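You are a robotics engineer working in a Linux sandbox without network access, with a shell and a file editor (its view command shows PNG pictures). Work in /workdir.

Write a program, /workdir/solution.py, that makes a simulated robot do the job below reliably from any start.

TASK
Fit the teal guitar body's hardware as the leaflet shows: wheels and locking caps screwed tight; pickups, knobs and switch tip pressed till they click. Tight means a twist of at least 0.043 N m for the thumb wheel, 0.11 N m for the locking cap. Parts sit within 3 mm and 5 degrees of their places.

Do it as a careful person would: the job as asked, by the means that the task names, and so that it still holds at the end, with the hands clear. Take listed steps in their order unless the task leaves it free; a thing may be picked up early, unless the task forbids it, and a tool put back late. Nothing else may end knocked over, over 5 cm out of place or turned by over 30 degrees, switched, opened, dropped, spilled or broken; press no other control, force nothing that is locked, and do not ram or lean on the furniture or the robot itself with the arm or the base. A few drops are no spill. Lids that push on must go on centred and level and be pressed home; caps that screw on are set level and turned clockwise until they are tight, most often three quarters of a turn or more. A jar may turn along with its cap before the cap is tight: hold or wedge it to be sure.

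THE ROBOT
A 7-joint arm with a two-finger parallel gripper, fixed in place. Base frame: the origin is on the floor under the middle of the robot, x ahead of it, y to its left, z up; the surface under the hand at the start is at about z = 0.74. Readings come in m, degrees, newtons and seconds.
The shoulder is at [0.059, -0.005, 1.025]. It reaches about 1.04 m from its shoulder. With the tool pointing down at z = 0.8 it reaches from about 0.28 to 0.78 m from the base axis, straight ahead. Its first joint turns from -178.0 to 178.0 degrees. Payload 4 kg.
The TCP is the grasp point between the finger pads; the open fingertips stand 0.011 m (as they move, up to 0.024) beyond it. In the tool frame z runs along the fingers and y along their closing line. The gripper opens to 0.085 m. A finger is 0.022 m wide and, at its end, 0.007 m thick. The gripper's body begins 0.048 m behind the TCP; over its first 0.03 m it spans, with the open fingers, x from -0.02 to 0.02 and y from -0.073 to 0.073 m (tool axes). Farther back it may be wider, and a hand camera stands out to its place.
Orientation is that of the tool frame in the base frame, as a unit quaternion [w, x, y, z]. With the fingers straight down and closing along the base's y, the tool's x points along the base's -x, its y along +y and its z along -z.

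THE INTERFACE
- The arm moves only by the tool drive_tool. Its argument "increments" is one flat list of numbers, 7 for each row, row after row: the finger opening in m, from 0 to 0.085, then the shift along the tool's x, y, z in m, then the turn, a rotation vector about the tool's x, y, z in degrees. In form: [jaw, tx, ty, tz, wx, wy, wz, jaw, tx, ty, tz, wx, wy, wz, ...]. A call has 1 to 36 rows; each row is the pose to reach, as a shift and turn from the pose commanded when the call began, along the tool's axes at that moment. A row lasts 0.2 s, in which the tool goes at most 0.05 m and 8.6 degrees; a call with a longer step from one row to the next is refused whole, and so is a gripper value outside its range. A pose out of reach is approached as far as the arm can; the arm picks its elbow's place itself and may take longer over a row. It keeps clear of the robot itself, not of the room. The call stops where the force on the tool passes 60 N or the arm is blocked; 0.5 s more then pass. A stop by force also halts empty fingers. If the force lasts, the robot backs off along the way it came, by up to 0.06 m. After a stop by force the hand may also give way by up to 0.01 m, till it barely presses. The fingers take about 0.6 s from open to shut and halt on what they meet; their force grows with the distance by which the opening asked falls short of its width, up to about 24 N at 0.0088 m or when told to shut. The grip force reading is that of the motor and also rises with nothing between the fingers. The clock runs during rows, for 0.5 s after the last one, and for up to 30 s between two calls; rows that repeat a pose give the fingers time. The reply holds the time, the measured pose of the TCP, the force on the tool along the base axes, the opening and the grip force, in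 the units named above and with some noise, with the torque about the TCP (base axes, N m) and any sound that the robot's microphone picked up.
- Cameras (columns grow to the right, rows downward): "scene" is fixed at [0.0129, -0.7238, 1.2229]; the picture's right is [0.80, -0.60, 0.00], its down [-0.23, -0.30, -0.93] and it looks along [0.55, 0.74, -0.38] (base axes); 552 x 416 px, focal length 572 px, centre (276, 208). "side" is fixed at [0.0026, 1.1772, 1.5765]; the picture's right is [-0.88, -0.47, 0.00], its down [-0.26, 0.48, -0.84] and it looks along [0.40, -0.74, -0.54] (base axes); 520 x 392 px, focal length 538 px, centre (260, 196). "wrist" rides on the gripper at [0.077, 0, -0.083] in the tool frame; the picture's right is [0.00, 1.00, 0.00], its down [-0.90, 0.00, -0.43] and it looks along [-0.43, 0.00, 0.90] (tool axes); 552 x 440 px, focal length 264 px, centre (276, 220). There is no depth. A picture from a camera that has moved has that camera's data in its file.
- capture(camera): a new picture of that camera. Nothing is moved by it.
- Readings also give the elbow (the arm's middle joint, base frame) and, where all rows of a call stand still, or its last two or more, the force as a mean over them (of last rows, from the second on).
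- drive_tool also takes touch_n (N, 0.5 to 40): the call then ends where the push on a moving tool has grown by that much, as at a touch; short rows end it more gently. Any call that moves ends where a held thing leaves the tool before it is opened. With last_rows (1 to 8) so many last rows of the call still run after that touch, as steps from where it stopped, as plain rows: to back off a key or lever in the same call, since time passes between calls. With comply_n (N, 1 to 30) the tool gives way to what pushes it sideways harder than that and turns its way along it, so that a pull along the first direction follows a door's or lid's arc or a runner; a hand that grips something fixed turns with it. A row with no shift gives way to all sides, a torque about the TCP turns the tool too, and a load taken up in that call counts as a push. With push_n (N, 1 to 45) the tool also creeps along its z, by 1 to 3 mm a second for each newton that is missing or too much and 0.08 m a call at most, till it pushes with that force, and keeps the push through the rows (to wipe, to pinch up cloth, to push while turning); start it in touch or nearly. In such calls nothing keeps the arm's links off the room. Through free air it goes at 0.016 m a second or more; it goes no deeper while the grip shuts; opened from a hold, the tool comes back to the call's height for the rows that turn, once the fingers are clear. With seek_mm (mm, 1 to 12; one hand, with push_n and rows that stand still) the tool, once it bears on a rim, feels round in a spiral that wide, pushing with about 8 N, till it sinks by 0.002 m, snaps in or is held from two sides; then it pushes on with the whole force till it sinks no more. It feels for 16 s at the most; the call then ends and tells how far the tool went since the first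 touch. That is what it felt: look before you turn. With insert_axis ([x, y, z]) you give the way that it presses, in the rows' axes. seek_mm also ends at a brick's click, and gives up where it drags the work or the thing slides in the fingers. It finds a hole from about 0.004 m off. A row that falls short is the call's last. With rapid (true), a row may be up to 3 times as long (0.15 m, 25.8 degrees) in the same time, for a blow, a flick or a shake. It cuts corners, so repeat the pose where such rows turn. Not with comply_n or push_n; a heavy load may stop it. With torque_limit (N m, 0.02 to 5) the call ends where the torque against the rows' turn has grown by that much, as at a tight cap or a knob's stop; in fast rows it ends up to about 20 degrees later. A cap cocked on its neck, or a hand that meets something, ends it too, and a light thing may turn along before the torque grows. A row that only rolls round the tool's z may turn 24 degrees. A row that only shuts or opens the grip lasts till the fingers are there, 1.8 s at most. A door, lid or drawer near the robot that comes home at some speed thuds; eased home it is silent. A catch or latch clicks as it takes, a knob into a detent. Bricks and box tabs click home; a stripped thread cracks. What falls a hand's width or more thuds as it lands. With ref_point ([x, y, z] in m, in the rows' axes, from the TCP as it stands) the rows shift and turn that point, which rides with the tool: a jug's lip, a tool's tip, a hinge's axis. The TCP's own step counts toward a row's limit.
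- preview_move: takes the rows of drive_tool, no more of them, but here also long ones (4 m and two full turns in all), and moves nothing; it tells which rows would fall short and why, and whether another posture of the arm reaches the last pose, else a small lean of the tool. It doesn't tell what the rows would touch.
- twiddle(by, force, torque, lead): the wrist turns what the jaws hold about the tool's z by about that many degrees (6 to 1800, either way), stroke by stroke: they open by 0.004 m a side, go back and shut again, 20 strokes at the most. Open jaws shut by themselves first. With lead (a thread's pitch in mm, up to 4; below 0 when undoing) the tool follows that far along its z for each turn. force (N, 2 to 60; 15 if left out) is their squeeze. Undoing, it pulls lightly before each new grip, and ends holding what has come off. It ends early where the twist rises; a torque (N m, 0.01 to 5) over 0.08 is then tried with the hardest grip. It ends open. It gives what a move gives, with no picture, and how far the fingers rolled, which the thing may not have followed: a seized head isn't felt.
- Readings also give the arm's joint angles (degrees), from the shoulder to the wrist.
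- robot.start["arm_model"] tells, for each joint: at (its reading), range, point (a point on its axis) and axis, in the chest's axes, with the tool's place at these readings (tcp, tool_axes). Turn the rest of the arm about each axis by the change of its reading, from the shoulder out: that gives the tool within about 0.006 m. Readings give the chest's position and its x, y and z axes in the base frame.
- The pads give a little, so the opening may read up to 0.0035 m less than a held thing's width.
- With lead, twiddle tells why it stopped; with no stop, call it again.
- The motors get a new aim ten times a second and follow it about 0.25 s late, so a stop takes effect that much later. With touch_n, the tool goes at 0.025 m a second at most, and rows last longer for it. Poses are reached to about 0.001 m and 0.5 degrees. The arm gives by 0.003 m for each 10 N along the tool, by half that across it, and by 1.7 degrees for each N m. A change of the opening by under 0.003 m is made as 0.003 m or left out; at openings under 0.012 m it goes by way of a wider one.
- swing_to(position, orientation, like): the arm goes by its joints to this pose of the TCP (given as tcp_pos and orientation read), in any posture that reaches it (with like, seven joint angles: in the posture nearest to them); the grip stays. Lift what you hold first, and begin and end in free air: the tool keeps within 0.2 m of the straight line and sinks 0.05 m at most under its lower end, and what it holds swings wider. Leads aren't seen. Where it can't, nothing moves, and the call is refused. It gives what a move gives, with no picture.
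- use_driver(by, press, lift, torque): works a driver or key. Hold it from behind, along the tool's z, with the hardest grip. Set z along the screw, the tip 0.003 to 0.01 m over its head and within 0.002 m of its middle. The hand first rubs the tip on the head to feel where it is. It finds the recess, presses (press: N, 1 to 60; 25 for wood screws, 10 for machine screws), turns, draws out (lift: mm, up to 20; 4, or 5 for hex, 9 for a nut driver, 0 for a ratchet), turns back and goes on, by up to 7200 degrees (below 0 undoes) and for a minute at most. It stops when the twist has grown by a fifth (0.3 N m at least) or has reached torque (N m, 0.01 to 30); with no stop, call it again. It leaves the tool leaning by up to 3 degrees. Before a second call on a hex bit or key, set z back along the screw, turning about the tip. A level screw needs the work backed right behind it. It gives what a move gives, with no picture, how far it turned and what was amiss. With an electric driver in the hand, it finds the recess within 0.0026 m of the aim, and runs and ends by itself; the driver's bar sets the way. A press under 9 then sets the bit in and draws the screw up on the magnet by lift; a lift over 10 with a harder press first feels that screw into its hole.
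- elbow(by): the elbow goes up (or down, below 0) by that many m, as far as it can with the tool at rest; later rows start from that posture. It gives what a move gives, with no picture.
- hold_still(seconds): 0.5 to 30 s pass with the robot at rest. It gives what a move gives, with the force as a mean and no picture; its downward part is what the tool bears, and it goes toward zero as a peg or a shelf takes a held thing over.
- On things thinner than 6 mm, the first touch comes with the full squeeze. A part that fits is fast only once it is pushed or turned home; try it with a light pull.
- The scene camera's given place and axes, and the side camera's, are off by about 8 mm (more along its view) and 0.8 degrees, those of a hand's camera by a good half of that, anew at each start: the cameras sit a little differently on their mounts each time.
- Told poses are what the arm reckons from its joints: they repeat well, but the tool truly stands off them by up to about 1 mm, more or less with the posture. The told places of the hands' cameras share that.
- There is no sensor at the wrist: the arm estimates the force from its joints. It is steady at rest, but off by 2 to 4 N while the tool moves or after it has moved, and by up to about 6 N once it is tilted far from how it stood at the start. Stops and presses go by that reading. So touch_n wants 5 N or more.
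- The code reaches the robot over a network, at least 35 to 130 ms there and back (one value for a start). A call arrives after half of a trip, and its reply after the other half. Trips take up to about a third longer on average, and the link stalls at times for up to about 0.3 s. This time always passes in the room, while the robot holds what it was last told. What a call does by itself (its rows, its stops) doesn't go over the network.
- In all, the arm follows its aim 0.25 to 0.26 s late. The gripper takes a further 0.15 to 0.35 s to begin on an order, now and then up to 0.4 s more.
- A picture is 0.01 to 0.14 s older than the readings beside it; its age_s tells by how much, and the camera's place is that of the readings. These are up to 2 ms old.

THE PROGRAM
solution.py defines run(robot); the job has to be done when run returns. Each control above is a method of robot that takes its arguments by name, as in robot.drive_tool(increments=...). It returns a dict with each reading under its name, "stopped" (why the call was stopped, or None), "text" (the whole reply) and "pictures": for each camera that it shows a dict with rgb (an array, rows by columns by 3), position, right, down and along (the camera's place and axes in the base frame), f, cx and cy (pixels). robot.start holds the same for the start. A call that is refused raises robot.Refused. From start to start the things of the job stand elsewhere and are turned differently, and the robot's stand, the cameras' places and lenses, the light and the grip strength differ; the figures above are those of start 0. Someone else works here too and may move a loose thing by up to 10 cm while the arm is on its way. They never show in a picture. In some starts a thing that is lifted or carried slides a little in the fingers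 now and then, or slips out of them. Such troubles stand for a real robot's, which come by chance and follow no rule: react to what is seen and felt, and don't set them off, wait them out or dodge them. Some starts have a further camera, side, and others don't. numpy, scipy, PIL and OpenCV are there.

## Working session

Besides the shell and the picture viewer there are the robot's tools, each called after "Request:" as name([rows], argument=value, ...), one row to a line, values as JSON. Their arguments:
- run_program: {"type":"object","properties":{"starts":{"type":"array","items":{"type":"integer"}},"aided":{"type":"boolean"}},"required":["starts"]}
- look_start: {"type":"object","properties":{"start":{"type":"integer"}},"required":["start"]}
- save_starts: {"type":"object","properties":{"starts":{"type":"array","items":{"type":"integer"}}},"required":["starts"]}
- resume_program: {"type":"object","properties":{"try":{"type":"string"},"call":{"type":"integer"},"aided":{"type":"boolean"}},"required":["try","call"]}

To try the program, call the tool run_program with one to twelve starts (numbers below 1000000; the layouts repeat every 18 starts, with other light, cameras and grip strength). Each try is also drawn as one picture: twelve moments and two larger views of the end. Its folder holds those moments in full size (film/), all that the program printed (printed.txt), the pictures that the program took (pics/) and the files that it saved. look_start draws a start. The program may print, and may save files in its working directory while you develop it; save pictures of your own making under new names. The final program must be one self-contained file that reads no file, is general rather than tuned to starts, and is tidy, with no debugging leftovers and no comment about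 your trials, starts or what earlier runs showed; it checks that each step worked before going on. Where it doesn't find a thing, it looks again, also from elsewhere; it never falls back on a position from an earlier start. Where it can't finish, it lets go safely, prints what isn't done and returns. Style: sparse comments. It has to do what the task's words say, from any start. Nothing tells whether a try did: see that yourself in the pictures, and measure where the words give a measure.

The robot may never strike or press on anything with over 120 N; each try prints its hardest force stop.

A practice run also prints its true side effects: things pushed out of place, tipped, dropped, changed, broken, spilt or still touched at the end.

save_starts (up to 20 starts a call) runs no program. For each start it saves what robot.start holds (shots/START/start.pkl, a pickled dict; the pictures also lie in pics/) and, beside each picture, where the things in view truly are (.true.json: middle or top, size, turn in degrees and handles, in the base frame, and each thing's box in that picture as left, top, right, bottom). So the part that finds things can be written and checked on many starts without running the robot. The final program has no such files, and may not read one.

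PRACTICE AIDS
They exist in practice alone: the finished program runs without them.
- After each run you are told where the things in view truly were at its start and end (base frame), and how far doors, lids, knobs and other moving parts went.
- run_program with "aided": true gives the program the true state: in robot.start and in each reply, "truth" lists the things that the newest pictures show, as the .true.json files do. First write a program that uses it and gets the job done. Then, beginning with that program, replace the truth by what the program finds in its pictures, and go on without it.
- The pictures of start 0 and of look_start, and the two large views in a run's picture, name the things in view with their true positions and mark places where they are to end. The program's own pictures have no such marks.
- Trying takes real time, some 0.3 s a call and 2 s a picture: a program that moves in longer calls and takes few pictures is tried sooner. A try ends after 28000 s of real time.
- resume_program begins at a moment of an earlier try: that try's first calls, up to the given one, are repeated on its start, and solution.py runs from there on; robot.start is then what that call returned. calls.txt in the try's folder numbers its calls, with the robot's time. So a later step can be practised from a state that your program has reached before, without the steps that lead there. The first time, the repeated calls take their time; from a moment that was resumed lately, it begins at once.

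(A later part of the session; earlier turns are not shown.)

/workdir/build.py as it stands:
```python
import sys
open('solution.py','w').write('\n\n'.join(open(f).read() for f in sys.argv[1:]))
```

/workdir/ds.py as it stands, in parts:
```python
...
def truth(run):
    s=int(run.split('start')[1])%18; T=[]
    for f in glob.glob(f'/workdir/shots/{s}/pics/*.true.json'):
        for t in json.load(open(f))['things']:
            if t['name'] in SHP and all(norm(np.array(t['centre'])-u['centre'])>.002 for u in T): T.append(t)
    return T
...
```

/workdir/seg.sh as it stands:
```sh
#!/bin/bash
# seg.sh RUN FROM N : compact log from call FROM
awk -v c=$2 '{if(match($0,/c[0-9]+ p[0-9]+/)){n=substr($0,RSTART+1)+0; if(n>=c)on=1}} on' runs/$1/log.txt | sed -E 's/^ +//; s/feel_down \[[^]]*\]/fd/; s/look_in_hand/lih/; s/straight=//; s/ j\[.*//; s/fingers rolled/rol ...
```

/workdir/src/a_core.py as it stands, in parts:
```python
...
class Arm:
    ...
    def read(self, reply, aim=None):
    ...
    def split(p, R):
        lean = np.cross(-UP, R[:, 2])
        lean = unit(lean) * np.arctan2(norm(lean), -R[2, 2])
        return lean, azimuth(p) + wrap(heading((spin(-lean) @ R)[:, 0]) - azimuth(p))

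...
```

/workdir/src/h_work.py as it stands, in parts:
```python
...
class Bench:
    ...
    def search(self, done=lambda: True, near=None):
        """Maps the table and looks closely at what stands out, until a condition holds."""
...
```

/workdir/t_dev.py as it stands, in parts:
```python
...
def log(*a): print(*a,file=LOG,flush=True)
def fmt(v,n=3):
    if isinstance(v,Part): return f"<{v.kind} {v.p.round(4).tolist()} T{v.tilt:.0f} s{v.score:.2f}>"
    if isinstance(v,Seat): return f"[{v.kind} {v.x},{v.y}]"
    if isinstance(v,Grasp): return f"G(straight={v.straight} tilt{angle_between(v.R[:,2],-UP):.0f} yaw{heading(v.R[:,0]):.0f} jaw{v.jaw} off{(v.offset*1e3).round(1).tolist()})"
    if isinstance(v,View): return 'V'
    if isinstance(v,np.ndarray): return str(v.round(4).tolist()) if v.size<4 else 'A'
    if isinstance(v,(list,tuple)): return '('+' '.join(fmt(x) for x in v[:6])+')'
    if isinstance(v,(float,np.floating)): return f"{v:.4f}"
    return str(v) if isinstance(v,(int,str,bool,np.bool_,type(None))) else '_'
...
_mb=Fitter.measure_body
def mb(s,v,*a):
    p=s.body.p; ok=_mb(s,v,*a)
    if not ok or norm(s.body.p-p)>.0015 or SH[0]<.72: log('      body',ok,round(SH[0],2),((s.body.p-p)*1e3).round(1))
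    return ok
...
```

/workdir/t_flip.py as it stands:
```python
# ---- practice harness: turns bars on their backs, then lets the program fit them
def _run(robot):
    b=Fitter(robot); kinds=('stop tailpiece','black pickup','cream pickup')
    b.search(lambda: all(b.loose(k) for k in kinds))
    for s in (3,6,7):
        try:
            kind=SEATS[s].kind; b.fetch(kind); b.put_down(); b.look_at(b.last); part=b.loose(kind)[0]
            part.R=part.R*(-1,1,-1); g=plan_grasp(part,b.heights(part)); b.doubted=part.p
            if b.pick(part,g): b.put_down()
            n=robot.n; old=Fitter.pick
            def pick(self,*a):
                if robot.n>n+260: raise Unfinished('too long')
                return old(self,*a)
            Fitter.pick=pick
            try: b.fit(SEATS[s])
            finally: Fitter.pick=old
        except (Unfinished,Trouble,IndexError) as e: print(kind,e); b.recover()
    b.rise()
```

```bash
cd /workdir; for r in $(ls runs | grep -E '^025'); do echo == $r; grep -E 'pick|look_at|lay_over|put_down|height_on|RAISED|!' runs/$r/log.txt | awk '/ pick /{on=1} on' | sed -E 's/^ +//; s/ j\[.*//; s/straight=//; s/, /,/g; s/look_at \[[^]]*\]/look/' | cut -c1-140 | head -75; done
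```

```text
== 025_start205
c246 p81 pick <stop tailpiece [0.4234,-0.24,0.7554] T0 s0.74> G(True tilt0 yaw0 jaw0.032 off[0.0,0.0,20.7]) -> True w0.0179
c252 p82 put_down 
c256 p82 look -> (<stop tailpiece [0.4469,-0.44,0.7467] T0 s0.73>) 
c268 p86 pick <stop tailpiece [0.4469,-0.44,0.7467] T180 s0.73> G(False tilt50 yaw10 jaw0.068 off[-7.8,0.0,20.9]) -> True w0.0179
c274 p87 put_down 
c276 p87 lay_over <stop tailpiece [0.419,-0.4404,0.7994] T75 s0.73> -> None 
c281 p87 look -> (<stop tailpiece [0.4482,-0.4295,0.7466] T180 s0.61>) 
c305 p95 pick <stop tailpiece [0.4482,-0.4295,0.7466] T180 s0.61> G(False tilt50 yaw-162 jaw0.032 off[-7.8,0.0,20.9]) -> True w0.0179
c311 p96 put_down 
c313 p96 lay_over <stop tailpiece [0.456,-0.4223,0.7916] T75 s0.61> -> None 
c316 p96 look -> (<stop tailpiece [0.4358,-0.4527,0.7471] T0 s0.65>) 
c328 p100 pick <stop tailpiece [0.4358,-0.4527,0.7471] T0 s0.65> G(True tilt0 yaw-124 jaw0.032 off[0.0,0.0,20.7]) -> True w0.0179
height_on RAISED TypeError mb() got an unexpected keyword argument 'hidden' Traceback (most recent call last):
File "solution.py",line 1669,in height_on
fit RAISED TypeError mb() got an unexpected keyword argument 'hidden' Traceback (most recent call last):
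height,unsure = self.height_on(seat),False
File "solution.py",line 1669,in height_on
height,unsure = self.height_on(seat),False
File "solution.py",line 1669,in height_on
== 025_start206
c227 p74 pick <stop tailpiece [0.447,-0.2787,0.7553] T0 s0.78> G(True tilt0 yaw46 jaw0.032 off[0.0,0.0,20.7]) -> True w0.018
c233 p75 put_down 
c237 p75 look -> (<stop tailpiece [0.4835,-0.4405,0.7466] T0 s0.81>) 
c249 p79 pick <stop tailpiece [0.4835,-0.4405,0.7466] T180 s0.81> G(False tilt50 yaw10 jaw0.068 off[-7.8,0.0,20.9]) -> True w0.018
c255 p80 put_down 
c257 p80 lay_over <stop tailpiece [0.4742,-0.4401,0.795] T75 s0.81> -> None 
c260 p80 look -> (<stop tailpiece [0.5048,-0.4123,0.746] T179 s0.64>) 
c284 p88 pick <stop tailpiece [0.5048,-0.4123,0.746] T179 s0.64> G(False tilt50 yaw31 jaw0.032 off[-7.8,0.0,20.9]) -> True w0.018
c290 p89 put_down 
c292 p89 lay_over <stop tailpiece [0.4735,-0.4221,0.7896] T75 s0.64> -> None 
c295 p89 look -> (<stop tailpiece [0.4468,-0.465,0.7465] T0 s0.78>) 
c307 p93 pick <stop tailpiece [0.4468,-0.465,0.7465] T0 s0.78> G(True tilt0 yaw-125 jaw0.032 off[0.0,0.0,20.7]) -> True w0.018
height_on RAISED TypeError mb() got an unexpected keyword argument 'hidden' Traceback (most recent call last):
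File "solution.py",line 1669,in height_on
fit RAISED TypeError mb() got an unexpected keyword argument 'hidden' Traceback (most recent call last):
height,unsure = self.height_on(seat),False
File "solution.py",line 1669,in height_on
height,unsure = self.height_on(seat),False
File "solution.py",line 1669,in height_on
```

```bash
cd /workdir; sed -i 's/def mb(s,v,\*a):/def mb(s,v,*a,**k):/; s/ok=_mb(s,v,\*a)/ok=_mb(s,v,*a,**k)/' t_dev.py; sed -i "s/for s in (3,6,7)/for s in (6,7)/; s/kinds=('stop tailpiece',/kinds=(/" t_flip.py; python3 build.py src/*.py t_dev.py t_flip.py; cat > fl.sh <<'E'
for r in $(ls runs | grep -E "^$1"); do echo == $r; grep -E 'pick|look_at|lay_over|height_on|RAISED|!|drag' runs/$r/log.txt | awk '/ pick /{on=1} on' | sed -E 's/^ +//; s/ j\[.*//; s/straight=//; s/, /,/g; s/look_at \[[^]]*\]/look/; s/\.0([],])/\1/g' | uniq -f2 | cut -c1-140 | head -${2:-40}; done; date
E
```

```text
(no output)
```

Request:
run_program(starts=[205,209])

```text
start 205: the program ran to its end; ended at 522 s after 344 calls; force stops 0; side effects: none; picture: runs/026_start205/film.png
truly, at the start (base frame, m): guitar body middle [0.511, 0.051, 0.773], turned -90.0 degrees; saddle bridge middle [0.685, 0.339, 0.746], turned 28.0 degrees; stop tailpiece middle [0.423, -0.241, 0.755], turned -90.0 degrees; thumb wheel middle [0.404, 0.333, 0.753], turned 64.0 degrees; locking cap middle [0.533, -0.315, 0.756], turned -90.0 degrees; thumb wheel middle [0.47, 0.365, 0.753], turned -119.0 degrees; locking cap middle [0.354, -0.4, 0.747], turned -132.0 degrees; guitar pickup middle [0.672, -0.322, 0.755], turned 177.0 degrees; guitar pickup middle [0.566, 0.483, 0.755], turned 128.0 degrees; volume knob middle [0.322, -0.244, 0.747], turned -93.0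 degrees; volume knob middle [0.319, 0.064, 0.747], turned 43.0 degrees; tone knob middle [0.407, 0.445, 0.747], turned 62.0 degrees; tone knob middle [0.406, 0.391, 0.756], turned 11.0 degrees; switch tip middle [0.484, -0.285, 0.755], turned -5.0 degrees; brown hardware board middle [0.493, -0.275, 0.744], turned -90.0 degrees
truly, at the end (base frame, m): guitar body middle [0.511, 0.051, 0.773], turned -90.0 degrees; saddle bridge middle [0.685, 0.339, 0.746], turned 28.0 degrees; stop tailpiece middle [0.423, -0.241, 0.755], turned -90.0 degrees; thumb wheel middle [0.404, 0.333, 0.753], turned 64.0 degrees; locking cap middle [0.533, -0.315, 0.756], turned -90.0 degrees; thumb wheel middle [0.47, 0.365, 0.753], turned -119.0 degrees; locking cap middle [0.354, -0.4, 0.747], turned -132.0 degrees; guitar pickup middle [0.481, -0.44, 0.755], turned -113.0 degrees; guitar pickup middle [0.513, 0.053, 0.78], turned 91.0 degrees; volume knob middle [0.322, -0.244, 0.747], turned -93.0 degrees; volume knob middle [0.319, 0.064, 0.747], turned 43.0 degrees; tone knob middle [0.407, 0.445, 0.747], turned 62.0 degrees; tone knob middle [0.406, 0.391, 0.756], turned 11.0 degrees; switch tip middle [0.484, -0.285, 0.755], turned -5.0 degrees; brown hardware board middle [0.493, -0.275, 0.744], turned -90.0 degrees; green mini plug middle [0.594, -0.382, 0.754], turned -90.0 degrees
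cream pickup stopped in row 2: the held thing left the tool

start 209: the program ran to its end; ended at 528 s after 349 calls; force stops 0; side effects: none; picture: runs/026_start209/film.png
truly, at the start (base frame, m): guitar body middle [0.516, -0.009, 0.773], turned -85.0 degrees; saddle bridge middle [0.413, 0.29, 0.755], turned -94.0 degrees; stop tailpiece middle [0.423, -0.291, 0.755], turned -90.0 degrees; thumb wheel middle [0.694, 0.247, 0.744], turned -104.0 degrees; locking cap middle [0.533, -0.365, 0.756], turned -90.0 degrees; thumb wheel middle [0.517, 0.265, 0.753], turned 124.0 degrees; locking cap middle [0.568, -0.359, 0.756], turned 77.0 degrees; guitar pickup middle [0.378, -0.436, 0.755], turned 50.0 degrees; guitar pickup middle [0.593, 0.451, 0.755], turned 170.0 degrees; volume knob middle [0.694, -0.327, 0.747], turned -2.0 degrees; volume knob middle [0.635, -0.38, 0.753], turned 54.0 degrees; tone knob middle [0.375, 0.395, 0.747], turned 0.0 degrees; tone knob middle [0.461, 0.406, 0.747], turned 27.0 degrees; switch tip middle [0.483, -0.365, 0.757], turned -90.0 degrees; beige hardware board middle [0.493, 0.295, 0.744], turned -90.0 degrees
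truly, at the end (base frame, m): guitar body middle [0.516, -0.009, 0.773], turned -85.0 degrees; saddle bridge middle [0.413, 0.29, 0.755], turned -94.0 degrees; stop tailpiece middle [0.423, -0.291, 0.755], turned -90.0 degrees; thumb wheel middle [0.694, 0.247, 0.744], turned -104.0 degrees; locking cap middle [0.533, -0.365, 0.756], turned -90.0 degrees; thumb wheel middle [0.517, 0.265, 0.753], turned 124.0 degrees; locking cap middle [0.568, -0.359, 0.756], turned 77.0 degrees; guitar pickup middle [0.526, -0.099, 0.78], turned 95.0 degrees; guitar pickup middle [0.518, -0.007, 0.78], turned 95.0 degrees; volume knob middle [0.694, -0.327, 0.747], turned -2.0 degrees; volume knob middle [0.635, -0.38, 0.753], turned 54.0 degrees; tone knob middle [0.375, 0.395, 0.747], turned 0.0 degrees; tone knob middle [0.461, 0.406, 0.747], turned 27.0 degrees; switch tip middle [0.483, -0.365, 0.757], turned -90.0 degrees; beige hardware board middle [0.493, 0.295, 0.744], turned -90.0 degrees; brown hardware board middle [0.493, -0.325, 0.744], turned -90.0 degrees
```

```bash
cd /workdir; bash fl.sh 026
```

```text
== 026_start205
c237 p77 pick <black pickup [0.5654,0.4849,0.7569] T0 s0.66> G(True tilt0 yaw38 jaw0.05 off[0,0,31.1]) -> True w0.0357
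c247 p78 look -> (<black pickup [0.4382,0.5418,0.7575] T0 s0.71>) 
c259 p82 pick <black pickup [0.4382,0.5418,0.7575] T180 s0.71> G(False tilt43 yaw20 jaw0.051 off[-5.7,0,23.6]) -> False w0.0513
c267 p83 fit [black pickup 0,0]
c267 p83 fetch black pickup
c269 p83 look -> (<black pickup [0.4377,0.5418,0.7574] T0 s0.63>) 
c281 p87 pick <black pickup [0.4377,0.5418,0.7574] T0 s0.63> G(True tilt0 yaw20 jaw0.05 off[0,0,31.1]) -> True w0.0357
c287 p88 set_on [black pickup 0,0]
! drive_tool 26 [0.5127,0.0541,0.8118] 0.0357 [-4.9,-2.2,24.7] ['heard: snap']
c297 p90 height_on [black pickup 0,0] -> -0.0162 (0.6299 [-0.3,0.2,0.8] 0.7896)
c309 p94 fetch cream pickup
c311 p94 pick <cream pickup [0.673,-0.3201,0.7566] T0 s0.60> G(True tilt0 yaw-93 jaw0.05 off[0,0,31.1]) -> True w0.0357
c321 p95 look -> (<cream pickup [0.4466,-0.4401,0.7569] T0 s0.61>) 
! drive_tool  [0.4343,-0.443,0.7867] 0.0403 [-1.7,0,4.2] ['stopped in row 1: the held thing left the tool; the commanded pose is now t']
c333 p99 pick <cream pickup [0.4466,-0.4401,0.7569] T180 s0.61> G(False tilt50 yaw10 jaw0.085 off[-6.4,0,22.9]) -> True w0.0403
! drive_tool  [0.4338,-0.4435,0.8023] 0.0 [0.3,-0.6,-0.7] ['stopped in row 2: the held thing left the tool; the commanded pose is now t']
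put_down RAISED Trouble stopped in row 2: the held thing left the tool 
== 026_start209
c198 p65 pick <black pickup [0.594,0.451,0.7562] T0 s0.70> G(True tilt0 yaw80 jaw0.05 off[0,0,31.1]) -> True w0.0357
c208 p66 look -> (<black pickup [0.4936,0.4964,0.7558] T0 s0.73>) 
c220 p70 pick <black pickup [0.4936,0.4964,0.7558] T180 s0.73> G(False tilt50 yaw-0 jaw0.051 off[-6.4,0,22.9]) -> False w0.0512
c228 p71 fit [black pickup 0,0]
c228 p71 fetch black pickup
c230 p71 look -> (<black pickup [0.4937,0.4963,0.756] T0 s0.73>) 
c242 p75 pick <black pickup [0.4937,0.4963,0.756] T0 s0.73> G(True tilt0 yaw-0 jaw0.05 off[0,0,31.1]) -> True w0.0357
c248 p76 set_on [black pickup 0,0]
! drive_tool 26 [0.5193,-0.0072,0.811] 0.0357 [-8.4,-1.6,25.6] ['heard: snap']
c258 p78 height_on [black pickup 0,0] -> -0.0166 (0.6903 [-0.4,0.3,0.4] 1.1077)
c270 p82 fetch cream pickup
c272 p82 pick <cream pickup [0.3789,-0.4371,0.7557] T0 s0.61> G(True tilt0 yaw-40 jaw0.05 off[0,0,31.1]) -> True w0.0357
c282 p83 look -> (<cream pickup [0.4383,-0.5402,0.756] T0 s0.66>) 
c294 p87 pick <cream pickup [0.4383,-0.5402,0.756] T180 s0.66> G(False tilt50 yaw20 jaw0.051 off[-6.4,0,22.9]) -> False w0.0512
c302 p88 fit [cream pickup 92,0]
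c302 p88 fetch cream pickup
c304 p88 look -> (<cream pickup [0.4387,-0.5408,0.7561] T0 s0.64>) 
c316 p92 pick <cream pickup [0.4387,-0.5408,0.7561] T0 s0.64> G(True tilt0 yaw20 jaw0.05 off[0,0,31.1]) -> True w0.0357
c322 p93 set_on [cream pickup 92,0]
! drive_tool 26 [0.5269,-0.0991,0.8113] 0.0357 [-7.8,0.8,24.2] ['heard: snap']
c335 p95 height_on [cream pickup 92,0] -> -0.0167 (0.6527 [-0.4,-0.2,0.3] 0.4783)
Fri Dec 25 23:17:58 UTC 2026
```

```bash
cd /workdir; sed -i "s/part.R=part.R\*(-1,1,-1); g=/part.R=part.R*(-1,1,-1); part.p=part.p+.0035*UP; g=/; s/b.fetch(kind); b.put_down(); b.look_at(b.last); part=/part=/" t_flip.py; python3 build.py src/*.py t_dev.py t_flip.py
```

```text
(no output)
```

Request:
run_program(starts=[205,209])

```text
start 205: the program ran to its end; ended at 681 s after 477 calls; force stops 0; side effects: none; picture: runs/027_start205/film.png
truly, at the start (base frame, m): guitar body middle [0.511, 0.051, 0.773], turned -90.0 degrees; saddle bridge middle [0.685, 0.339, 0.746], turned 28.0 degrees; stop tailpiece middle [0.423, -0.241, 0.755], turned -90.0 degrees; thumb wheel middle [0.404, 0.333, 0.753], turned 64.0 degrees; locking cap middle [0.533, -0.315, 0.756], turned -90.0 degrees; thumb wheel middle [0.47, 0.365, 0.753], turned -119.0 degrees; locking cap middle [0.354, -0.4, 0.747], turned -132.0 degrees; guitar pickup middle [0.672, -0.322, 0.755], turned 177.0 degrees; guitar pickup middle [0.566, 0.483, 0.755], turned 128.0 degrees; volume knob middle [0.322, -0.244, 0.747], turned -93.0 degrees; volume knob middle [0.319, 0.064, 0.747], turned 43.0 degrees; tone knob middle [0.407, 0.445, 0.747], turned 62.0 degrees; tone knob middle [0.406, 0.391, 0.756], turned 11.0 degrees; switch tip middle [0.484, -0.285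, 0.755], turned -5.0 degrees; brown hardware board middle [0.493, -0.275, 0.744], turned -90.0 degrees
truly, at the end (base frame, m): guitar body middle [0.511, 0.051, 0.773], turned -90.0 degrees; saddle bridge middle [0.685, 0.339, 0.746], turned 28.0 degrees; stop tailpiece middle [0.423, -0.241, 0.755], turned -90.0 degrees; thumb wheel middle [0.404, 0.333, 0.753], turned 64.0 degrees; locking cap middle [0.533, -0.315, 0.756], turned -90.0 degrees; thumb wheel middle [0.47, 0.365, 0.753], turned -119.0 degrees; locking cap middle [0.354, -0.4, 0.747], turned -132.0 degrees; guitar pickup middle [0.514, -0.039, 0.78], turned -90.0 degrees; guitar pickup middle [0.513, 0.053, 0.78], turned 90.0 degrees; volume knob middle [0.322, -0.244, 0.747], turned -93.0 degrees; volume knob middle [0.319, 0.064, 0.747], turned 43.0 degrees; tone knob middle [0.407, 0.445, 0.747], turned 62.0 degrees; tone knob middle [0.406, 0.391, 0.756], turned 11.0 degrees; switch tip middle [0.484, -0.285, 0.755], turned -5.0 degrees; brown hardware board middle [0.493, -0.275, 0.744], turned -90.0 degrees; beige hardware board middle [0.493, 0.345, 0.744], turned -90.0 degrees

start 209: the program ran to its end; ended at 430 s after 290 calls; force stops 0; side effects: none; picture: runs/027_start209/film.png
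truly, at the start (base frame, m): guitar body middle [0.516, -0.009, 0.773], turned -85.0 degrees; saddle bridge middle [0.413, 0.29, 0.755], turned -94.0 degrees; stop tailpiece middle [0.423, -0.291, 0.755], turned -90.0 degrees; thumb wheel middle [0.694, 0.247, 0.744], turned -104.0 degrees; locking cap middle [0.533, -0.365, 0.756], turned -90.0 degrees; thumb wheel middle [0.517, 0.265, 0.753], turned 124.0 degrees; locking cap middle [0.568, -0.359, 0.756], turned 77.0 degrees; guitar pickup middle [0.378, -0.436, 0.755], turned 50.0 degrees; guitar pickup middle [0.593, 0.451, 0.755], turned 170.0 degrees; volume knob middle [0.694, -0.327, 0.747], turned -2.0 degrees; volume knob middle [0.635, -0.38, 0.753], turned 54.0 degrees; tone knob middle [0.375, 0.395, 0.747], turned 0.0 degrees; tone knob middle [0.461, 0.406, 0.747], turned 27.0 degrees; switch tip middle [0.483, -0.365, 0.757], turned -90.0 degrees; beige hardware board middle [0.493, 0.295, 0.744], turned -90.0 degrees
truly, at the end (base frame, m): guitar body middle [0.516, -0.009, 0.773], turned -85.0 degrees; saddle bridge middle [0.413, 0.29, 0.755], turned -94.0 degrees; stop tailpiece middle [0.423, -0.29, 0.755], turned -90.0 degrees; thumb wheel middle [0.694, 0.247, 0.744], turned -104.0 degrees; locking cap middle [0.532, -0.365, 0.756], turned -90.0 degrees; thumb wheel middle [0.517, 0.265, 0.753], turned 124.0 degrees; locking cap middle [0.567, -0.359, 0.756], turned 77.0 degrees; guitar pickup middle [0.347, -0.439, 0.755], turned 79.0 degrees; guitar pickup middle [0.518, -0.007, 0.78], turned 95.0 degrees; volume knob middle [0.694, -0.327, 0.747], turned -2.0 degrees; volume knob middle [0.635, -0.38, 0.753], turned 53.0 degrees; tone knob middle [0.375, 0.395, 0.747], turned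 0.0 degrees; tone knob middle [0.461, 0.406, 0.747], turned 27.0 degrees; switch tip middle [0.483, -0.364, 0.757], turned -90.0 degrees; brown hardware board middle [0.493, -0.324, 0.744], turned -91.0 degrees; green mini plug middle [0.594, -0.432, 0.754], turned -90.0 degrees
cream pickup stopped in row 3: the held thing left the tool
```

```bash
cd /workdir; bash fl.sh 027
```

```text
== 027_start205
c235 p77 pick <black pickup [0.5651,0.4848,0.7604] T180 s0.67> G(False tilt50 yaw12 jaw0.065 off[-6.4,0,22.9]) -> False w0.065
c243 p78 fit [black pickup 0,0]
c243 p78 fetch black pickup
c245 p78 look -> (<black pickup [0.5665,0.4879,0.7572] T0 s0.61>) 
c269 p86 pick <black pickup [0.5665,0.4879,0.7572] T0 s0.61> G(True tilt0 yaw34 jaw0.05 off[0,0,31.1]) -> True w0.0357
c275 p87 set_on [black pickup 0,0]
! drive_tool 26 [0.5136,0.054,0.8116] 0.0357 [-5.4,-3.3,24.2] ['heard: snap']
c285 p89 height_on [black pickup 0,0] -> -0.0161 (0.6618 [-0.3,0.2,0.9] 0.6258)
c297 p93 pick <cream pickup [0.673,-0.3201,0.7599] T180 s0.61> G(False tilt50 yaw-93 jaw0.051 off[-6.4,0,22.9]) -> False w0.0513
c305 p94 fit [cream pickup 92,0]
c305 p94 fetch cream pickup
c307 p94 look -> (<cream pickup [0.6726,-0.3199,0.757] T0 s0.56>) 
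c331 p102 pick <cream pickup [0.6726,-0.3199,0.757] T0 s0.56> G(True tilt0 yaw-93 jaw0.05 off[0,0,31.1]) -> True w0.0357
c337 p103 set_on [cream pickup 92,0]
! drive_tool  [0.5394,-0.0803,0.8494] 0.0 [1.6,-1.2,2.5] ['stopped in row 19: the held thing left the tool; the commanded pose is now ']
set_on RAISED Trouble stopped in row 19: the held thing left the tool 
c342 p104 height_on [cream pickup 92,0] -> None (0.1551 [0.3,-1.1,3.2] 2.9395)
c366 p112 fetch cream pickup
c366 p112 look -> () 
c435 p134 look 0.0000 -> (<cream pickup [0.5465,-0.1009,0.7989] T0 s0.63>) 
c447 p138 pick <cream pickup [0.5465,-0.1009,0.7989] T0 s0.63> G(True tilt0 yaw-17 jaw0.05 off[0,0,31.1]) -> True w0.0357
c453 p139 set_on [cream pickup 92,0]
! drive_tool 26 [0.5144,-0.0379,0.8113] 0.0357 [-5.8,-0.4,24.3] ['heard: snap']
c463 p141 height_on [cream pickup 92,0] -> -0.0165 (0.7253 [-0.4,0.2,0.5] 0.5134)
== 027_start209
c198 p65 pick <black pickup [0.5945,0.4512,0.7598] T180 s0.67> G(False tilt50 yaw81 jaw0.051 off[-6.4,0,22.9]) -> False w0.0512
c206 p66 fit [black pickup 0,0]
c206 p66 fetch black pickup
c208 p66 look -> (<black pickup [0.596,0.4514,0.7565] T0 s0.67>) 
c220 p70 pick <black pickup [0.596,0.4514,0.7565] T0 s0.67> G(True tilt0 yaw80 jaw0.05 off[0,0,31.1]) -> True w0.0357
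c226 p71 set_on [black pickup 0,0]
c235 p73 fetch black pickup
c235 p73 look -> (<black pickup [0.4388,0.478,0.7561] T0 s0.69>) 
c247 p77 pick <black pickup [0.4388,0.478,0.7561] T0 s0.69> G(True tilt0 yaw40 jaw0.05 off[0,0,31.1]) -> True w0.0357
c253 p78 set_on [black pickup 0,0]
! drive_tool 26 [0.5188,-0.0073,0.8115] 0.0357 [-5.3,-0.2,23.8] ['heard: snap']
c266 p80 height_on [black pickup 0,0] -> -0.0165 (0.6851 [-0.2,0.4,0.5] 1.3719)
c278 p84 pick <cream pickup [0.3787,-0.4373,0.7595] T180 s0.63> G(False tilt50 yaw-170 jaw0.085 off[-6.4,0,22.9]) -> True w0.0381
! drive_tool  [0.3929,-0.4351,0.8219] 0.0 [2.7,-2.4,0.5] ['stopped in row 3: the held thing left the tool; the commanded pose is now t']
put_down RAISED Trouble stopped in row 3: the held thing left the tool 
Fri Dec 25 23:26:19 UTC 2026
```

```bash
cd /workdir; export OMP_NUM_THREADS=1 OPENBLAS_NUM_THREADS=1; cat dr.py | head -30; python3 dr.py 020 250 | cut -c1-200 | head -60
```

```text
import sys,re,glob
tot=ok=0
for run in sorted(glob.glob(f'/workdir/runs/{sys.argv[1]}_start*')):
    L=open(run+'/log.txt').read(); B=re.split(r'\n(?=c\d+ p\d+ fit \[)',L)[1:]
    for b in B:
        if 'DROP' not in b and 'FAILED' not in b and 'left the tool' not in b: continue
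        c=[int(x) for x in re.findall(r'\bc(\d+) p\d+',b)]; kind=re.search(r'fit \[([a-z ]+) ',b).group(1)
        T=re.findall(r'TRUTH (?:guitar )?(?:\w+ )?'+kind.split()[-1]+r' .*? tilt (\S+) body (\[.*?\])',b)
        n=lambda s:len(re.findall(s,b)); f=re.search('FAILED (.*)',b); tot+=1; ok+=not f
        if f or max(c)-c[0]>int(sys.argv[2]):
            print(run[-3:],f'c{c[0]}',kind,'calls',max(c)-c[0],'drops',n('DROP'),'maps',n('map_table'),'pickF',n('pick .*-> False'),'put',n('put_down \n'),'hN',n('height_on.*-> None'),' '.join(f"T{t}{p.replace('.0','').replace(' ','')}" for t,p in T[:3]),'FAIL '+f.group(1)[-18:] if f else '')
print(ok,tot)
201 c395 saddle bridge calls 2438 drops 1 maps 8 pickF 0 put 0 hN 0 T0[-48,-1,17] FAIL e bridge was found
203 c345 thumb wheel calls 3104 drops 1 maps 11 pickF 2 put 7 hN 0 T90[-279,-63,-23] T0[-281,-60,-29] T0[-48,-37,9] FAIL mb wheel was found
203 c3539 locking cap calls 3649 drops 1 maps 24 pickF 16 put 0 hN 0 T180[-10,12,-11] FAIL d not be picked up
203 c7189 black pickup calls 1236 drops 2 maps 0 pickF 0 put 13 hN 0 T16[-224,-127,-22] T0[-246,-100,-27] T0[-72,-252,-27] FAIL  would not go home
203 c8426 cream pickup calls 0 drops 0 maps 0 pickF 0 put 0 hN 0  FAIL  cannot be gripped
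203 c8467 volume knob calls 357 drops 2 maps 1 pickF 7 put 1 hN 0 T90[-3,-15,-6] T86[-3,-17,-6] T90[-3,-19,-6] 
204 c570 saddle bridge calls 36 drops 1 maps 0 pickF 0 put 0 hN 0 T90[-81,2,7] FAIL  cannot be gripped
204 c607 stop tailpiece calls 136 drops 2 maps 0 pickF 0 put 1 hN 1 T0[0,2,6] T10[-97,1,18] T0[-305,-6,-27] FAIL  cannot be gripped
204 c744 black pickup calls 275 drops 1 maps 2 pickF 0 put 1 hN 0 T13[-67,26,33] T79[-56,70,21] T0[-245,194,-27] 
204 c1593 switch tip calls 732 drops 2 maps 4 pickF 0 put 4 hN 0 T90[302,33,-27] T90[309,16,-27] T90[434,-25,-36] 
205 c450 stop tailpiece calls 143 drops 1 maps 1 pickF 0 put 0 hN 0 T180[-68,-2,6] FAIL  cannot be gripped
205 c646 cream pickup calls 271 drops 2 maps 2 pickF 0 put 1 hN 0 T0[139,29,16] T0[122,20,16] T25[96,-1,7] 
205 c1407 switch tip calls 2395 drops 1 maps 8 pickF 0 put 2 hN 0 T180[377,-54,-24] T88[638,-401,-775] FAIL itch tip was found
206 c742 saddle bridge calls 256 drops 1 maps 1 pickF 2 put 3 hN 0 T0[-487,46,-36] T0[-332,42,-27] T135[-73,0,7] 
207 c434 saddle bridge calls 59 drops 1 maps 0 pickF 0 put 0 hN 0 T0[-339,31,-27] T90[-81,-3,7] FAIL  cannot be gripped
207 c494 stop tailpiece calls 1237 drops 1 maps 4 pickF 0 put 11 hN 12 T0[265,-134,-27] T10[-96,-1,19] T0[-327,9,-27] FAIL  would not go home
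207 c1732 black pickup calls 938 drops 1 maps 4 pickF 16 put 0 hN 0 T22[-56,-9,28] T37[-62,-35,39] T146[4,-7,15] FAIL d not be picked up
208 c483 thumb wheel calls 379 drops 2 maps 0 pickF 0 put 1 hN 1 T0[-180,32,4] T0[-156,33,4] T0[-50,36,6] FAIL  would not go home
208 c863 thumb wheel calls 5002 drops 2 maps 20 pickF 0 put 3 hN 0 T180[-44,-14,3] T180[-281,-1,-30] T90[-286,-18,-24] 
208 c6346 cream pickup calls 2870 drops 2 maps 19 pickF 0 put 4 hN 5 T0[243,51,-18] T0[91,-1,-2] T0[-297,32,-18] 
208 c9350 volume knob calls 1167 drops 0 maps 4 pickF 0 put 0 hN 0  FAIL ume knob was found
209 c548 saddle bridge calls 2446 drops 1 maps 8 pickF 0 put 0 hN 0 T0[-48,-1,17] FAIL e bridge was found
209 c3424 black pickup calls 285 drops 2 maps 2 pickF 0 put 1 hN 0 T49[-65,26,31] T18[-22,76,20] T0[-22,75,15] 
210 c484 saddle bridge calls 58 drops 1 maps 0 pickF 0 put 1 hN 0 T0[-313,-50,-27] T90[-75,-0,7] FAIL  cannot be gripped
210 c704 locking cap calls 95 drops 1 maps 1 pickF 0 put 0 hN 0 T0[225,31,-35] FAIL  cannot be gripped
86 103
```

```bash
cd /workdir; f(){ ./seg.sh 020_start$1 $2 4000 | grep -vE 'MAP|empty|-> \(\) $|search' | cut -c1-150 | head -$3; echo; }; f 203 3539 22; f 207 1732 30; f 203 8467 24
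```

```text
c3539 p1126 fit [locking cap -96,-41]
c3541 p1126 pick <locking cap [0.4754,-0.3422,0.756] T0 s0.80> G(True tilt0 yaw-88 jaw0.032 off[0,0,20.1]) -> True w0.0177
c3547 p1127 set_on [locking cap -96,-41]
c3547 p1127 lih  -> (V -0.0001 0.6898) 
DROP locking cap [ 0.587 -0.008  0.834] 22 31
TRUTH locking cap [0.597,-0.014,0.771] T 180 body [-10,12,-11]
c4153 p1324 look_at [0.615,-0.02,0.787] 0.0500 -> (<locking cap [0.5974,-0.0137,0.7719] T176 s0.58>) 
c4181 p1333 fd 0.0040 7 -> 0.0099 
c4177 p1332 pick <locking cap [0.5974,-0.0137,0.7719] T176 s0.58> G(False tilt20 yaw71 jaw0.024 off[7.7,-0,24.2]) -> False w0.0237
TRUTH thumb wheel [0.611,-0.022,0.776] T 113 body [-9,28,-6]
c4288 p1367 look_at [0.6,-0.038,0.787] -> (<locking cap [0.5971,-0.0134,0.772] T174 s0.61>) 
c4316 p1376 fd 0.0040 7 -> 0.0162 
c4312 p1375 pick <locking cap [0.5971,-0.0134,0.772] T174 s0.61> G(False tilt10 yaw-125 jaw0.025 off[-7.8,0,22.1]) -> False w0.0255
c4320 p1376 look_at [0.5971,-0.0134,0.772] -> (<locking cap [0.597,-0.0133,0.772] T173 s0.58>) 
c4348 p1385 fd 0.0040 7 -> 0.0076 
c4344 p1384 pick <locking cap [0.597,-0.0133,0.772] T173 s0.58> G(False tilt28 yaw-128 jaw0.025 off[-4.4,-0,24.2]) -> False w0.0252
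TRUTH thumb wheel [0.607,-0.024,0.774] T 90 body [-6,26,-8]
c4479 p1427 look_at [0.6,-0.038,0.787] -> (<locking cap [0.5969,-0.0131,0.7719] T177 s0.58>) 
c4507 p1436 fd 0.0040 7 -> 0.0129 
c4503 p1435 pick <locking cap [0.5969,-0.0131,0.7719] T177 s0.58> G(False tilt36 yaw-124 jaw0.024 off[-11.4,0,22.4]) -> False w0.0244
c5147 p1644 look_at [0.6,-0.038,0.787] 0.0500 -> (<locking cap [0.5969,-0.0132,0.772] T177 s0.59>) 
c5175 p1653 fd 0.0040 7 -> 0.0139 

c1732 p492 fit [black pickup 0,0]
c1734 p492 pick <black pickup [0.47,0.0805,0.7652] T0 s0.69> G(True tilt0 yaw-6 jaw0.05 off[0,0,31.1]) -> True w0.0355
c1740 p493 set_on [black pickup 0,0]
c1740 p493 lih  -> (V -0.0003 0.6746) 
DROP black pickup [ 0.587 -0.174  0.856] 18 22
TRUTH guitar pickup [0.576,-0.118,0.81] T 22 body [-56,-9,28]
TRUTH guitar pickup [0.55,-0.113,0.821] T 37 body [-62,-35,39]
TRUTH saddle bridge [0.589,-0.091,0.789] T 90 body [-82,5,7]
TRUTH guitar pickup [0.58,-0.178,0.797] T 146 body [4,-7,15]
c1863 p532 look_at [0.5775,-0.068,0.787] -> (<locking cap [0.5421,-0.0788,0.8001] T171 s0.67>) 
TRUTH guitar pickup [0.578,-0.189,0.798] T 180 body [15,-10,16]
c1968 p566 look_at [0.5955,-0.158,0.787] -> (<black pickup [0.5788,-0.1897,0.7978] T180 s0.66>) 
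c1992 p574 pick <black pickup [0.5788,-0.1897,0.7978] T180 s0.66> G(False tilt20 yaw17 jaw0.05 off[0,0,10.7]) -> False w0.0504
c2000 p575 look_at [0.5788,-0.1897,0.7978] -> (<black pickup [0.579,-0.1901,0.7979] T180 s0.69>) 
c2024 p583 pick <black pickup [0.579,-0.1901,0.7979] T180 s0.69> G(False tilt20 yaw18 jaw0.05 off[-4,-0,8.7]) -> False w0.0504
TRUTH guitar pickup [0.578,-0.192,0.798] T 180 body [18,-10,16]
c2034 p584 look_at [0.579,-0.1901,0.7979] -> (<black pickup [0.5788,-0.1918,0.7977] T180 s0.69>) 
c2058 p592 pick <black pickup [0.5788,-0.1918,0.7977] T180 s0.69> G(False tilt20 yaw-163 jaw0.05 off[4,0,8.7]) -> False w0.0504
c2137 p615 look_at [0.573,-0.215,0.787] -> (<black pickup [0.5791,-0.1925,0.7977] T180 s0.67>) 
c2161 p623 pick <black pickup [0.5791,-0.1925,0.7977] T180 s0.67> G(False tilt20 yaw17 jaw0.05 off[0,0,10.7]) -> False w0.0504
c2169 p624 look_at [0.5791,-0.1925,0.7977] -> (<black pickup [0.5794,-0.1931,0.7977] T180 s0.69>) 
c2193 p632 pick <black pickup [0.5794,-0.1931,0.7977] T180 s0.69> G(False tilt20 yaw17 jaw0.05 off[-0,-0,10.7]) -> False w0.0504
c2203 p633 look_at [0.5794,-0.1931,0.7977] -> (<black pickup [0.5795,-0.1936,0.7979] T180 s0.70>) 
c2227 p641 pick <black pickup [0.5795,-0.1936,0.7979] T180 s0.70> G(False tilt20 yaw-163 jaw0.05 off[4,0,8.7]) -> False w0.0504
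TRUTH guitar pickup [0.579,-0.194,0.798] T 180 body [20,-9,16]
c2237 p642 look_at [0.5795,-0.1936,0.7979] -> (<black pickup [0.5796,-0.1942,0.7978] T180 s0.69>) 
c2261 p650 pick <black pickup [0.5796,-0.1942,0.7978] T180 s0.69> G(False tilt20 yaw-138 jaw0.064 off[-4,0,8.7]) -> False w0.0641
TRUTH guitar pickup [0.582,-0.193,0.798] T 180 body [19,-6,16]
c2271 p651 look_at [0.5796,-0.1942,0.7978] -> (<black pickup [0.5829,-0.1938,0.7977] T180 s0.70>) 
c2295 p659 pick <black pickup [0.5829,-0.1938,0.7977] T180 s0.70> G(False tilt43 yaw36 jaw0.05 off[-0.1,-0,13.2]) -> False w0.0504

c8467 p2398 fit [volume knob -70,-130]
c8467 p2398 pick <volume knob [0.6263,-0.3286,0.747] T0 s0.77> G(True tilt0 yaw-30 jaw0.039 off[0,0,19.9]) -> True w0.0247
c8473 p2399 set_on [volume knob -70,-130]
c8473 p2399 lih  -> (V 0.0002 0.8722) 
DROP volume knob [0.558 0.004 0.834] 23 33
TRUTH volume knob [0.57,-0.008,0.776] T 90 body [-3,-15,-6]
c8479 p2400 look_at [0.558,0.0039,0.7706] -> (<volume knob [0.5701,-0.0079,0.7768] T90 s0.71>) 
c8507 p2409 fd 0.0040 7 -> 0.0131 
c8503 p2408 pick <volume knob [0.5701,-0.0079,0.7768] T90 s0.71> G(False tilt30 yaw60 jaw0.037 off[-1,0,22.9]) -> False w0.0372
TRUTH locking cap [0.593,-0.011,0.771] T 180 body [-11,7,-11]
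TRUTH volume knob [0.568,-0.007,0.776] T 86 body [-3,-17,-6]
c8509 p2409 look_at [0.5701,-0.0079,0.7768] -> (<volume knob [0.5678,-0.0076,0.777] T86 s0.70>) 
c8537 p2418 fd 0.0040 7 -> 0.0127 
c8533 p2417 pick <volume knob [0.5678,-0.0076,0.777] T86 s0.70> G(False tilt31 yaw68 jaw0.033 off[3,0,23.2]) -> False w0.0335
c8541 p2418 look_at [0.5678,-0.0076,0.777] -> (<volume knob [0.5678,-0.0075,0.7769] T86 s0.71>) 
c8569 p2427 fd 0.0040 7 -> 0.0125 
c8565 p2426 pick <volume knob [0.5678,-0.0075,0.7769] T86 s0.71> G(False tilt31 yaw68 jaw0.033 off[3,-0,23.2]) -> False w0.0333
c8571 p2427 look_at [0.5678,-0.0075,0.7769] -> (<volume knob [0.5677,-0.0074,0.7771] T87 s0.68>) 
c8599 p2436 fd 0.0040 7 -> 0.0125 
c8595 p2435 pick <volume knob [0.5677,-0.0074,0.7771] T87 s0.68> G(False tilt30 yaw-117 jaw0.039 off[-3,0,23]) -> False w0.0393
TRUTH locking cap [0.59,-0.01,0.771] T 180 body [-10,4,-11]
TRUTH volume knob [0.566,-0.006,0.776] T 90 body [-3,-19,-6]
c8601 p2436 look_at [0.5677,-0.0074,0.7771] -> (<volume knob [0.5659,-0.006,0.7771] T89 s0.69>) 
c8629 p2445 fd 0.0040 7 -> 0.0128 
```

```bash
cd /workdir; export OMP_NUM_THREADS=1 OPENBLAS_NUM_THREADS=1
cat > miss.py <<'E'
import re,glob,pickle,numpy as np,sys
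out=[]
for run in sorted(glob.glob(f'/workdir/runs/{sys.argv[1]}_start*')):
    L=open(run+'/log.txt').read().split('\n'); truth=None; kind=None; seen=0
    for n,l in enumerate(L):
        m=re.search(r'DROP ([a-z ]+) \[',l)
        if m: kind=m.group(1); truth=None; seen=0
        m=re.search(r'TRUTH ([a-z ]+) (\[.*?\]) yaw (\S+) tilt (\S+) body (.*)',l)
        if m and kind and m.group(1).split()[-1]==kind.split()[-1] and seen<1: truth=(np.array(eval(m.group(2))),m.group(4),m.group(5))
        m=re.search(r'c(\d+) p(\d+) look_at (\[.*?\]) .*?-> (.*)',l)
        if m and truth:
            t=np.array(eval(m.group(3))); d=np.linalg.norm((t-truth[0])[:2])
            if kind in m.group(4): kind=truth=None
            elif d<(.05 if kind.split()[-1] in('pickup','bridge','tailpiece') else .02) and seen<3:
                seen+=1; nxt=[int(x) for x in re.findall(r'c\d+ p(\d+)','\n'.join(L[n+1:n+9]))][0]
                out.append((run.split('/')[-1],int(m.group(1)),int(m.group(2)),nxt-int(m.group(2)),t,kind,truth[0])); print(run[-3:],m.group(1),nxt-int(m.group(2)),kind,'d',round(d*1e3),'dz',round((truth[0]-t)[2]*1e3),'T',truth[1],truth[2])
pickle.dump(out,open('miss.pkl','wb'))
E
python3 miss.py 020
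```

```text
201 409 8 saddle bridge d 2 dz 10 T 0 [-48.0, -1.0, 17.0]
201 490 8 saddle bridge d 3 dz 12 T 0 [-48.0, -1.0, 17.0]
201 526 4 saddle bridge d 48 dz 12 T 0 [-48.0, -1.0, 17.0]
201 3187 4 cream pickup d 39 dz 27 T 0 [150.0, -3.0, 16.0]
201 3279 4 cream pickup d 35 dz 27 T 0 [147.0, -2.0, 16.0]
203 3553 8 locking cap d 12 dz 0 T 180 [-10.0, 12.0, -11.0]
204 827 4 black pickup d 26 dz 28 T 13 [-67.0, 26.0, 33.0]
204 839 4 black pickup d 40 dz 28 T 13 [-67.0, 26.0, 33.0]
205 464 8 stop tailpiece d 28 dz -1 T 180 [-68.0, -2.0, 6.0]
205 545 8 stop tailpiece d 15 dz 1 T 180 [-68.0, -2.0, 6.0]
205 763 4 cream pickup d 36 dz 27 T 0 [122.0, 20.0, 16.0]
207 1746 4 black pickup d 8 dz 26 T 146 [4.0, -7.0, 15.0]
207 1815 4 black pickup d 39 dz 10 T 146 [4.0, -7.0, 15.0]
207 1827 4 black pickup d 17 dz 10 T 146 [4.0, -7.0, 15.0]
208 2122 8 thumb wheel d 2 dz -1 T 180 [-44.0, -14.0, 3.0]
208 2641 8 thumb wheel d 4 dz -1 T 180 [-44.0, -14.0, 3.0]
208 4081 8 thumb wheel d 2 dz -1 T 0 [-130.0, -26.0, 3.0]
208 4600 8 thumb wheel d 3 dz -1 T 0 [-130.0, -26.0, 3.0]
208 5889 8 stop tailpiece d 28 dz -2 T 0 [-14.0, -1.0, 5.0]
208 5970 8 stop tailpiece d 18 dz 1 T 0 [-14.0, -1.0, 5.0]
208 5994 8 stop tailpiece d 12 dz 1 T 0 [-14.0, -1.0, 5.0]
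208 6360 4 cream pickup d 45 dz -25 T 0 [243.0, 51.0, -18.0]
208 8140 8 cream pickup d 3 dz 19 T 13 [90.0, -2.0, 8.0]
208 8350 8 cream pickup d 26 dz 3 T 13 [90.0, -2.0, 8.0]
208 8422 8 cream pickup d 43 dz 3 T 13 [90.0, -2.0, 8.0]
209 562 8 saddle bridge d 1 dz 10 T 0 [-48.0, -1.0, 17.0]
209 643 8 saddle bridge d 12 dz 12 T 0 [-48.0, -1.0, 17.0]
209 667 8 saddle bridge d 17 dz 12 T 0 [-48.0, -1.0, 17.0]
209 3438 4 black pickup d 34 dz 24 T 49 [-65.0, 26.0, 31.0]
209 3507 4 black pickup d 38 dz 26 T 49 [-65.0, 26.0, 31.0]
209 3519 8 black pickup d 45 dz 26 T 49 [-65.0, 26.0, 31.0]
210 557 4 stop tailpiece d 19 dz 17 T 0 [0.0, -4.0, 6.0]
```

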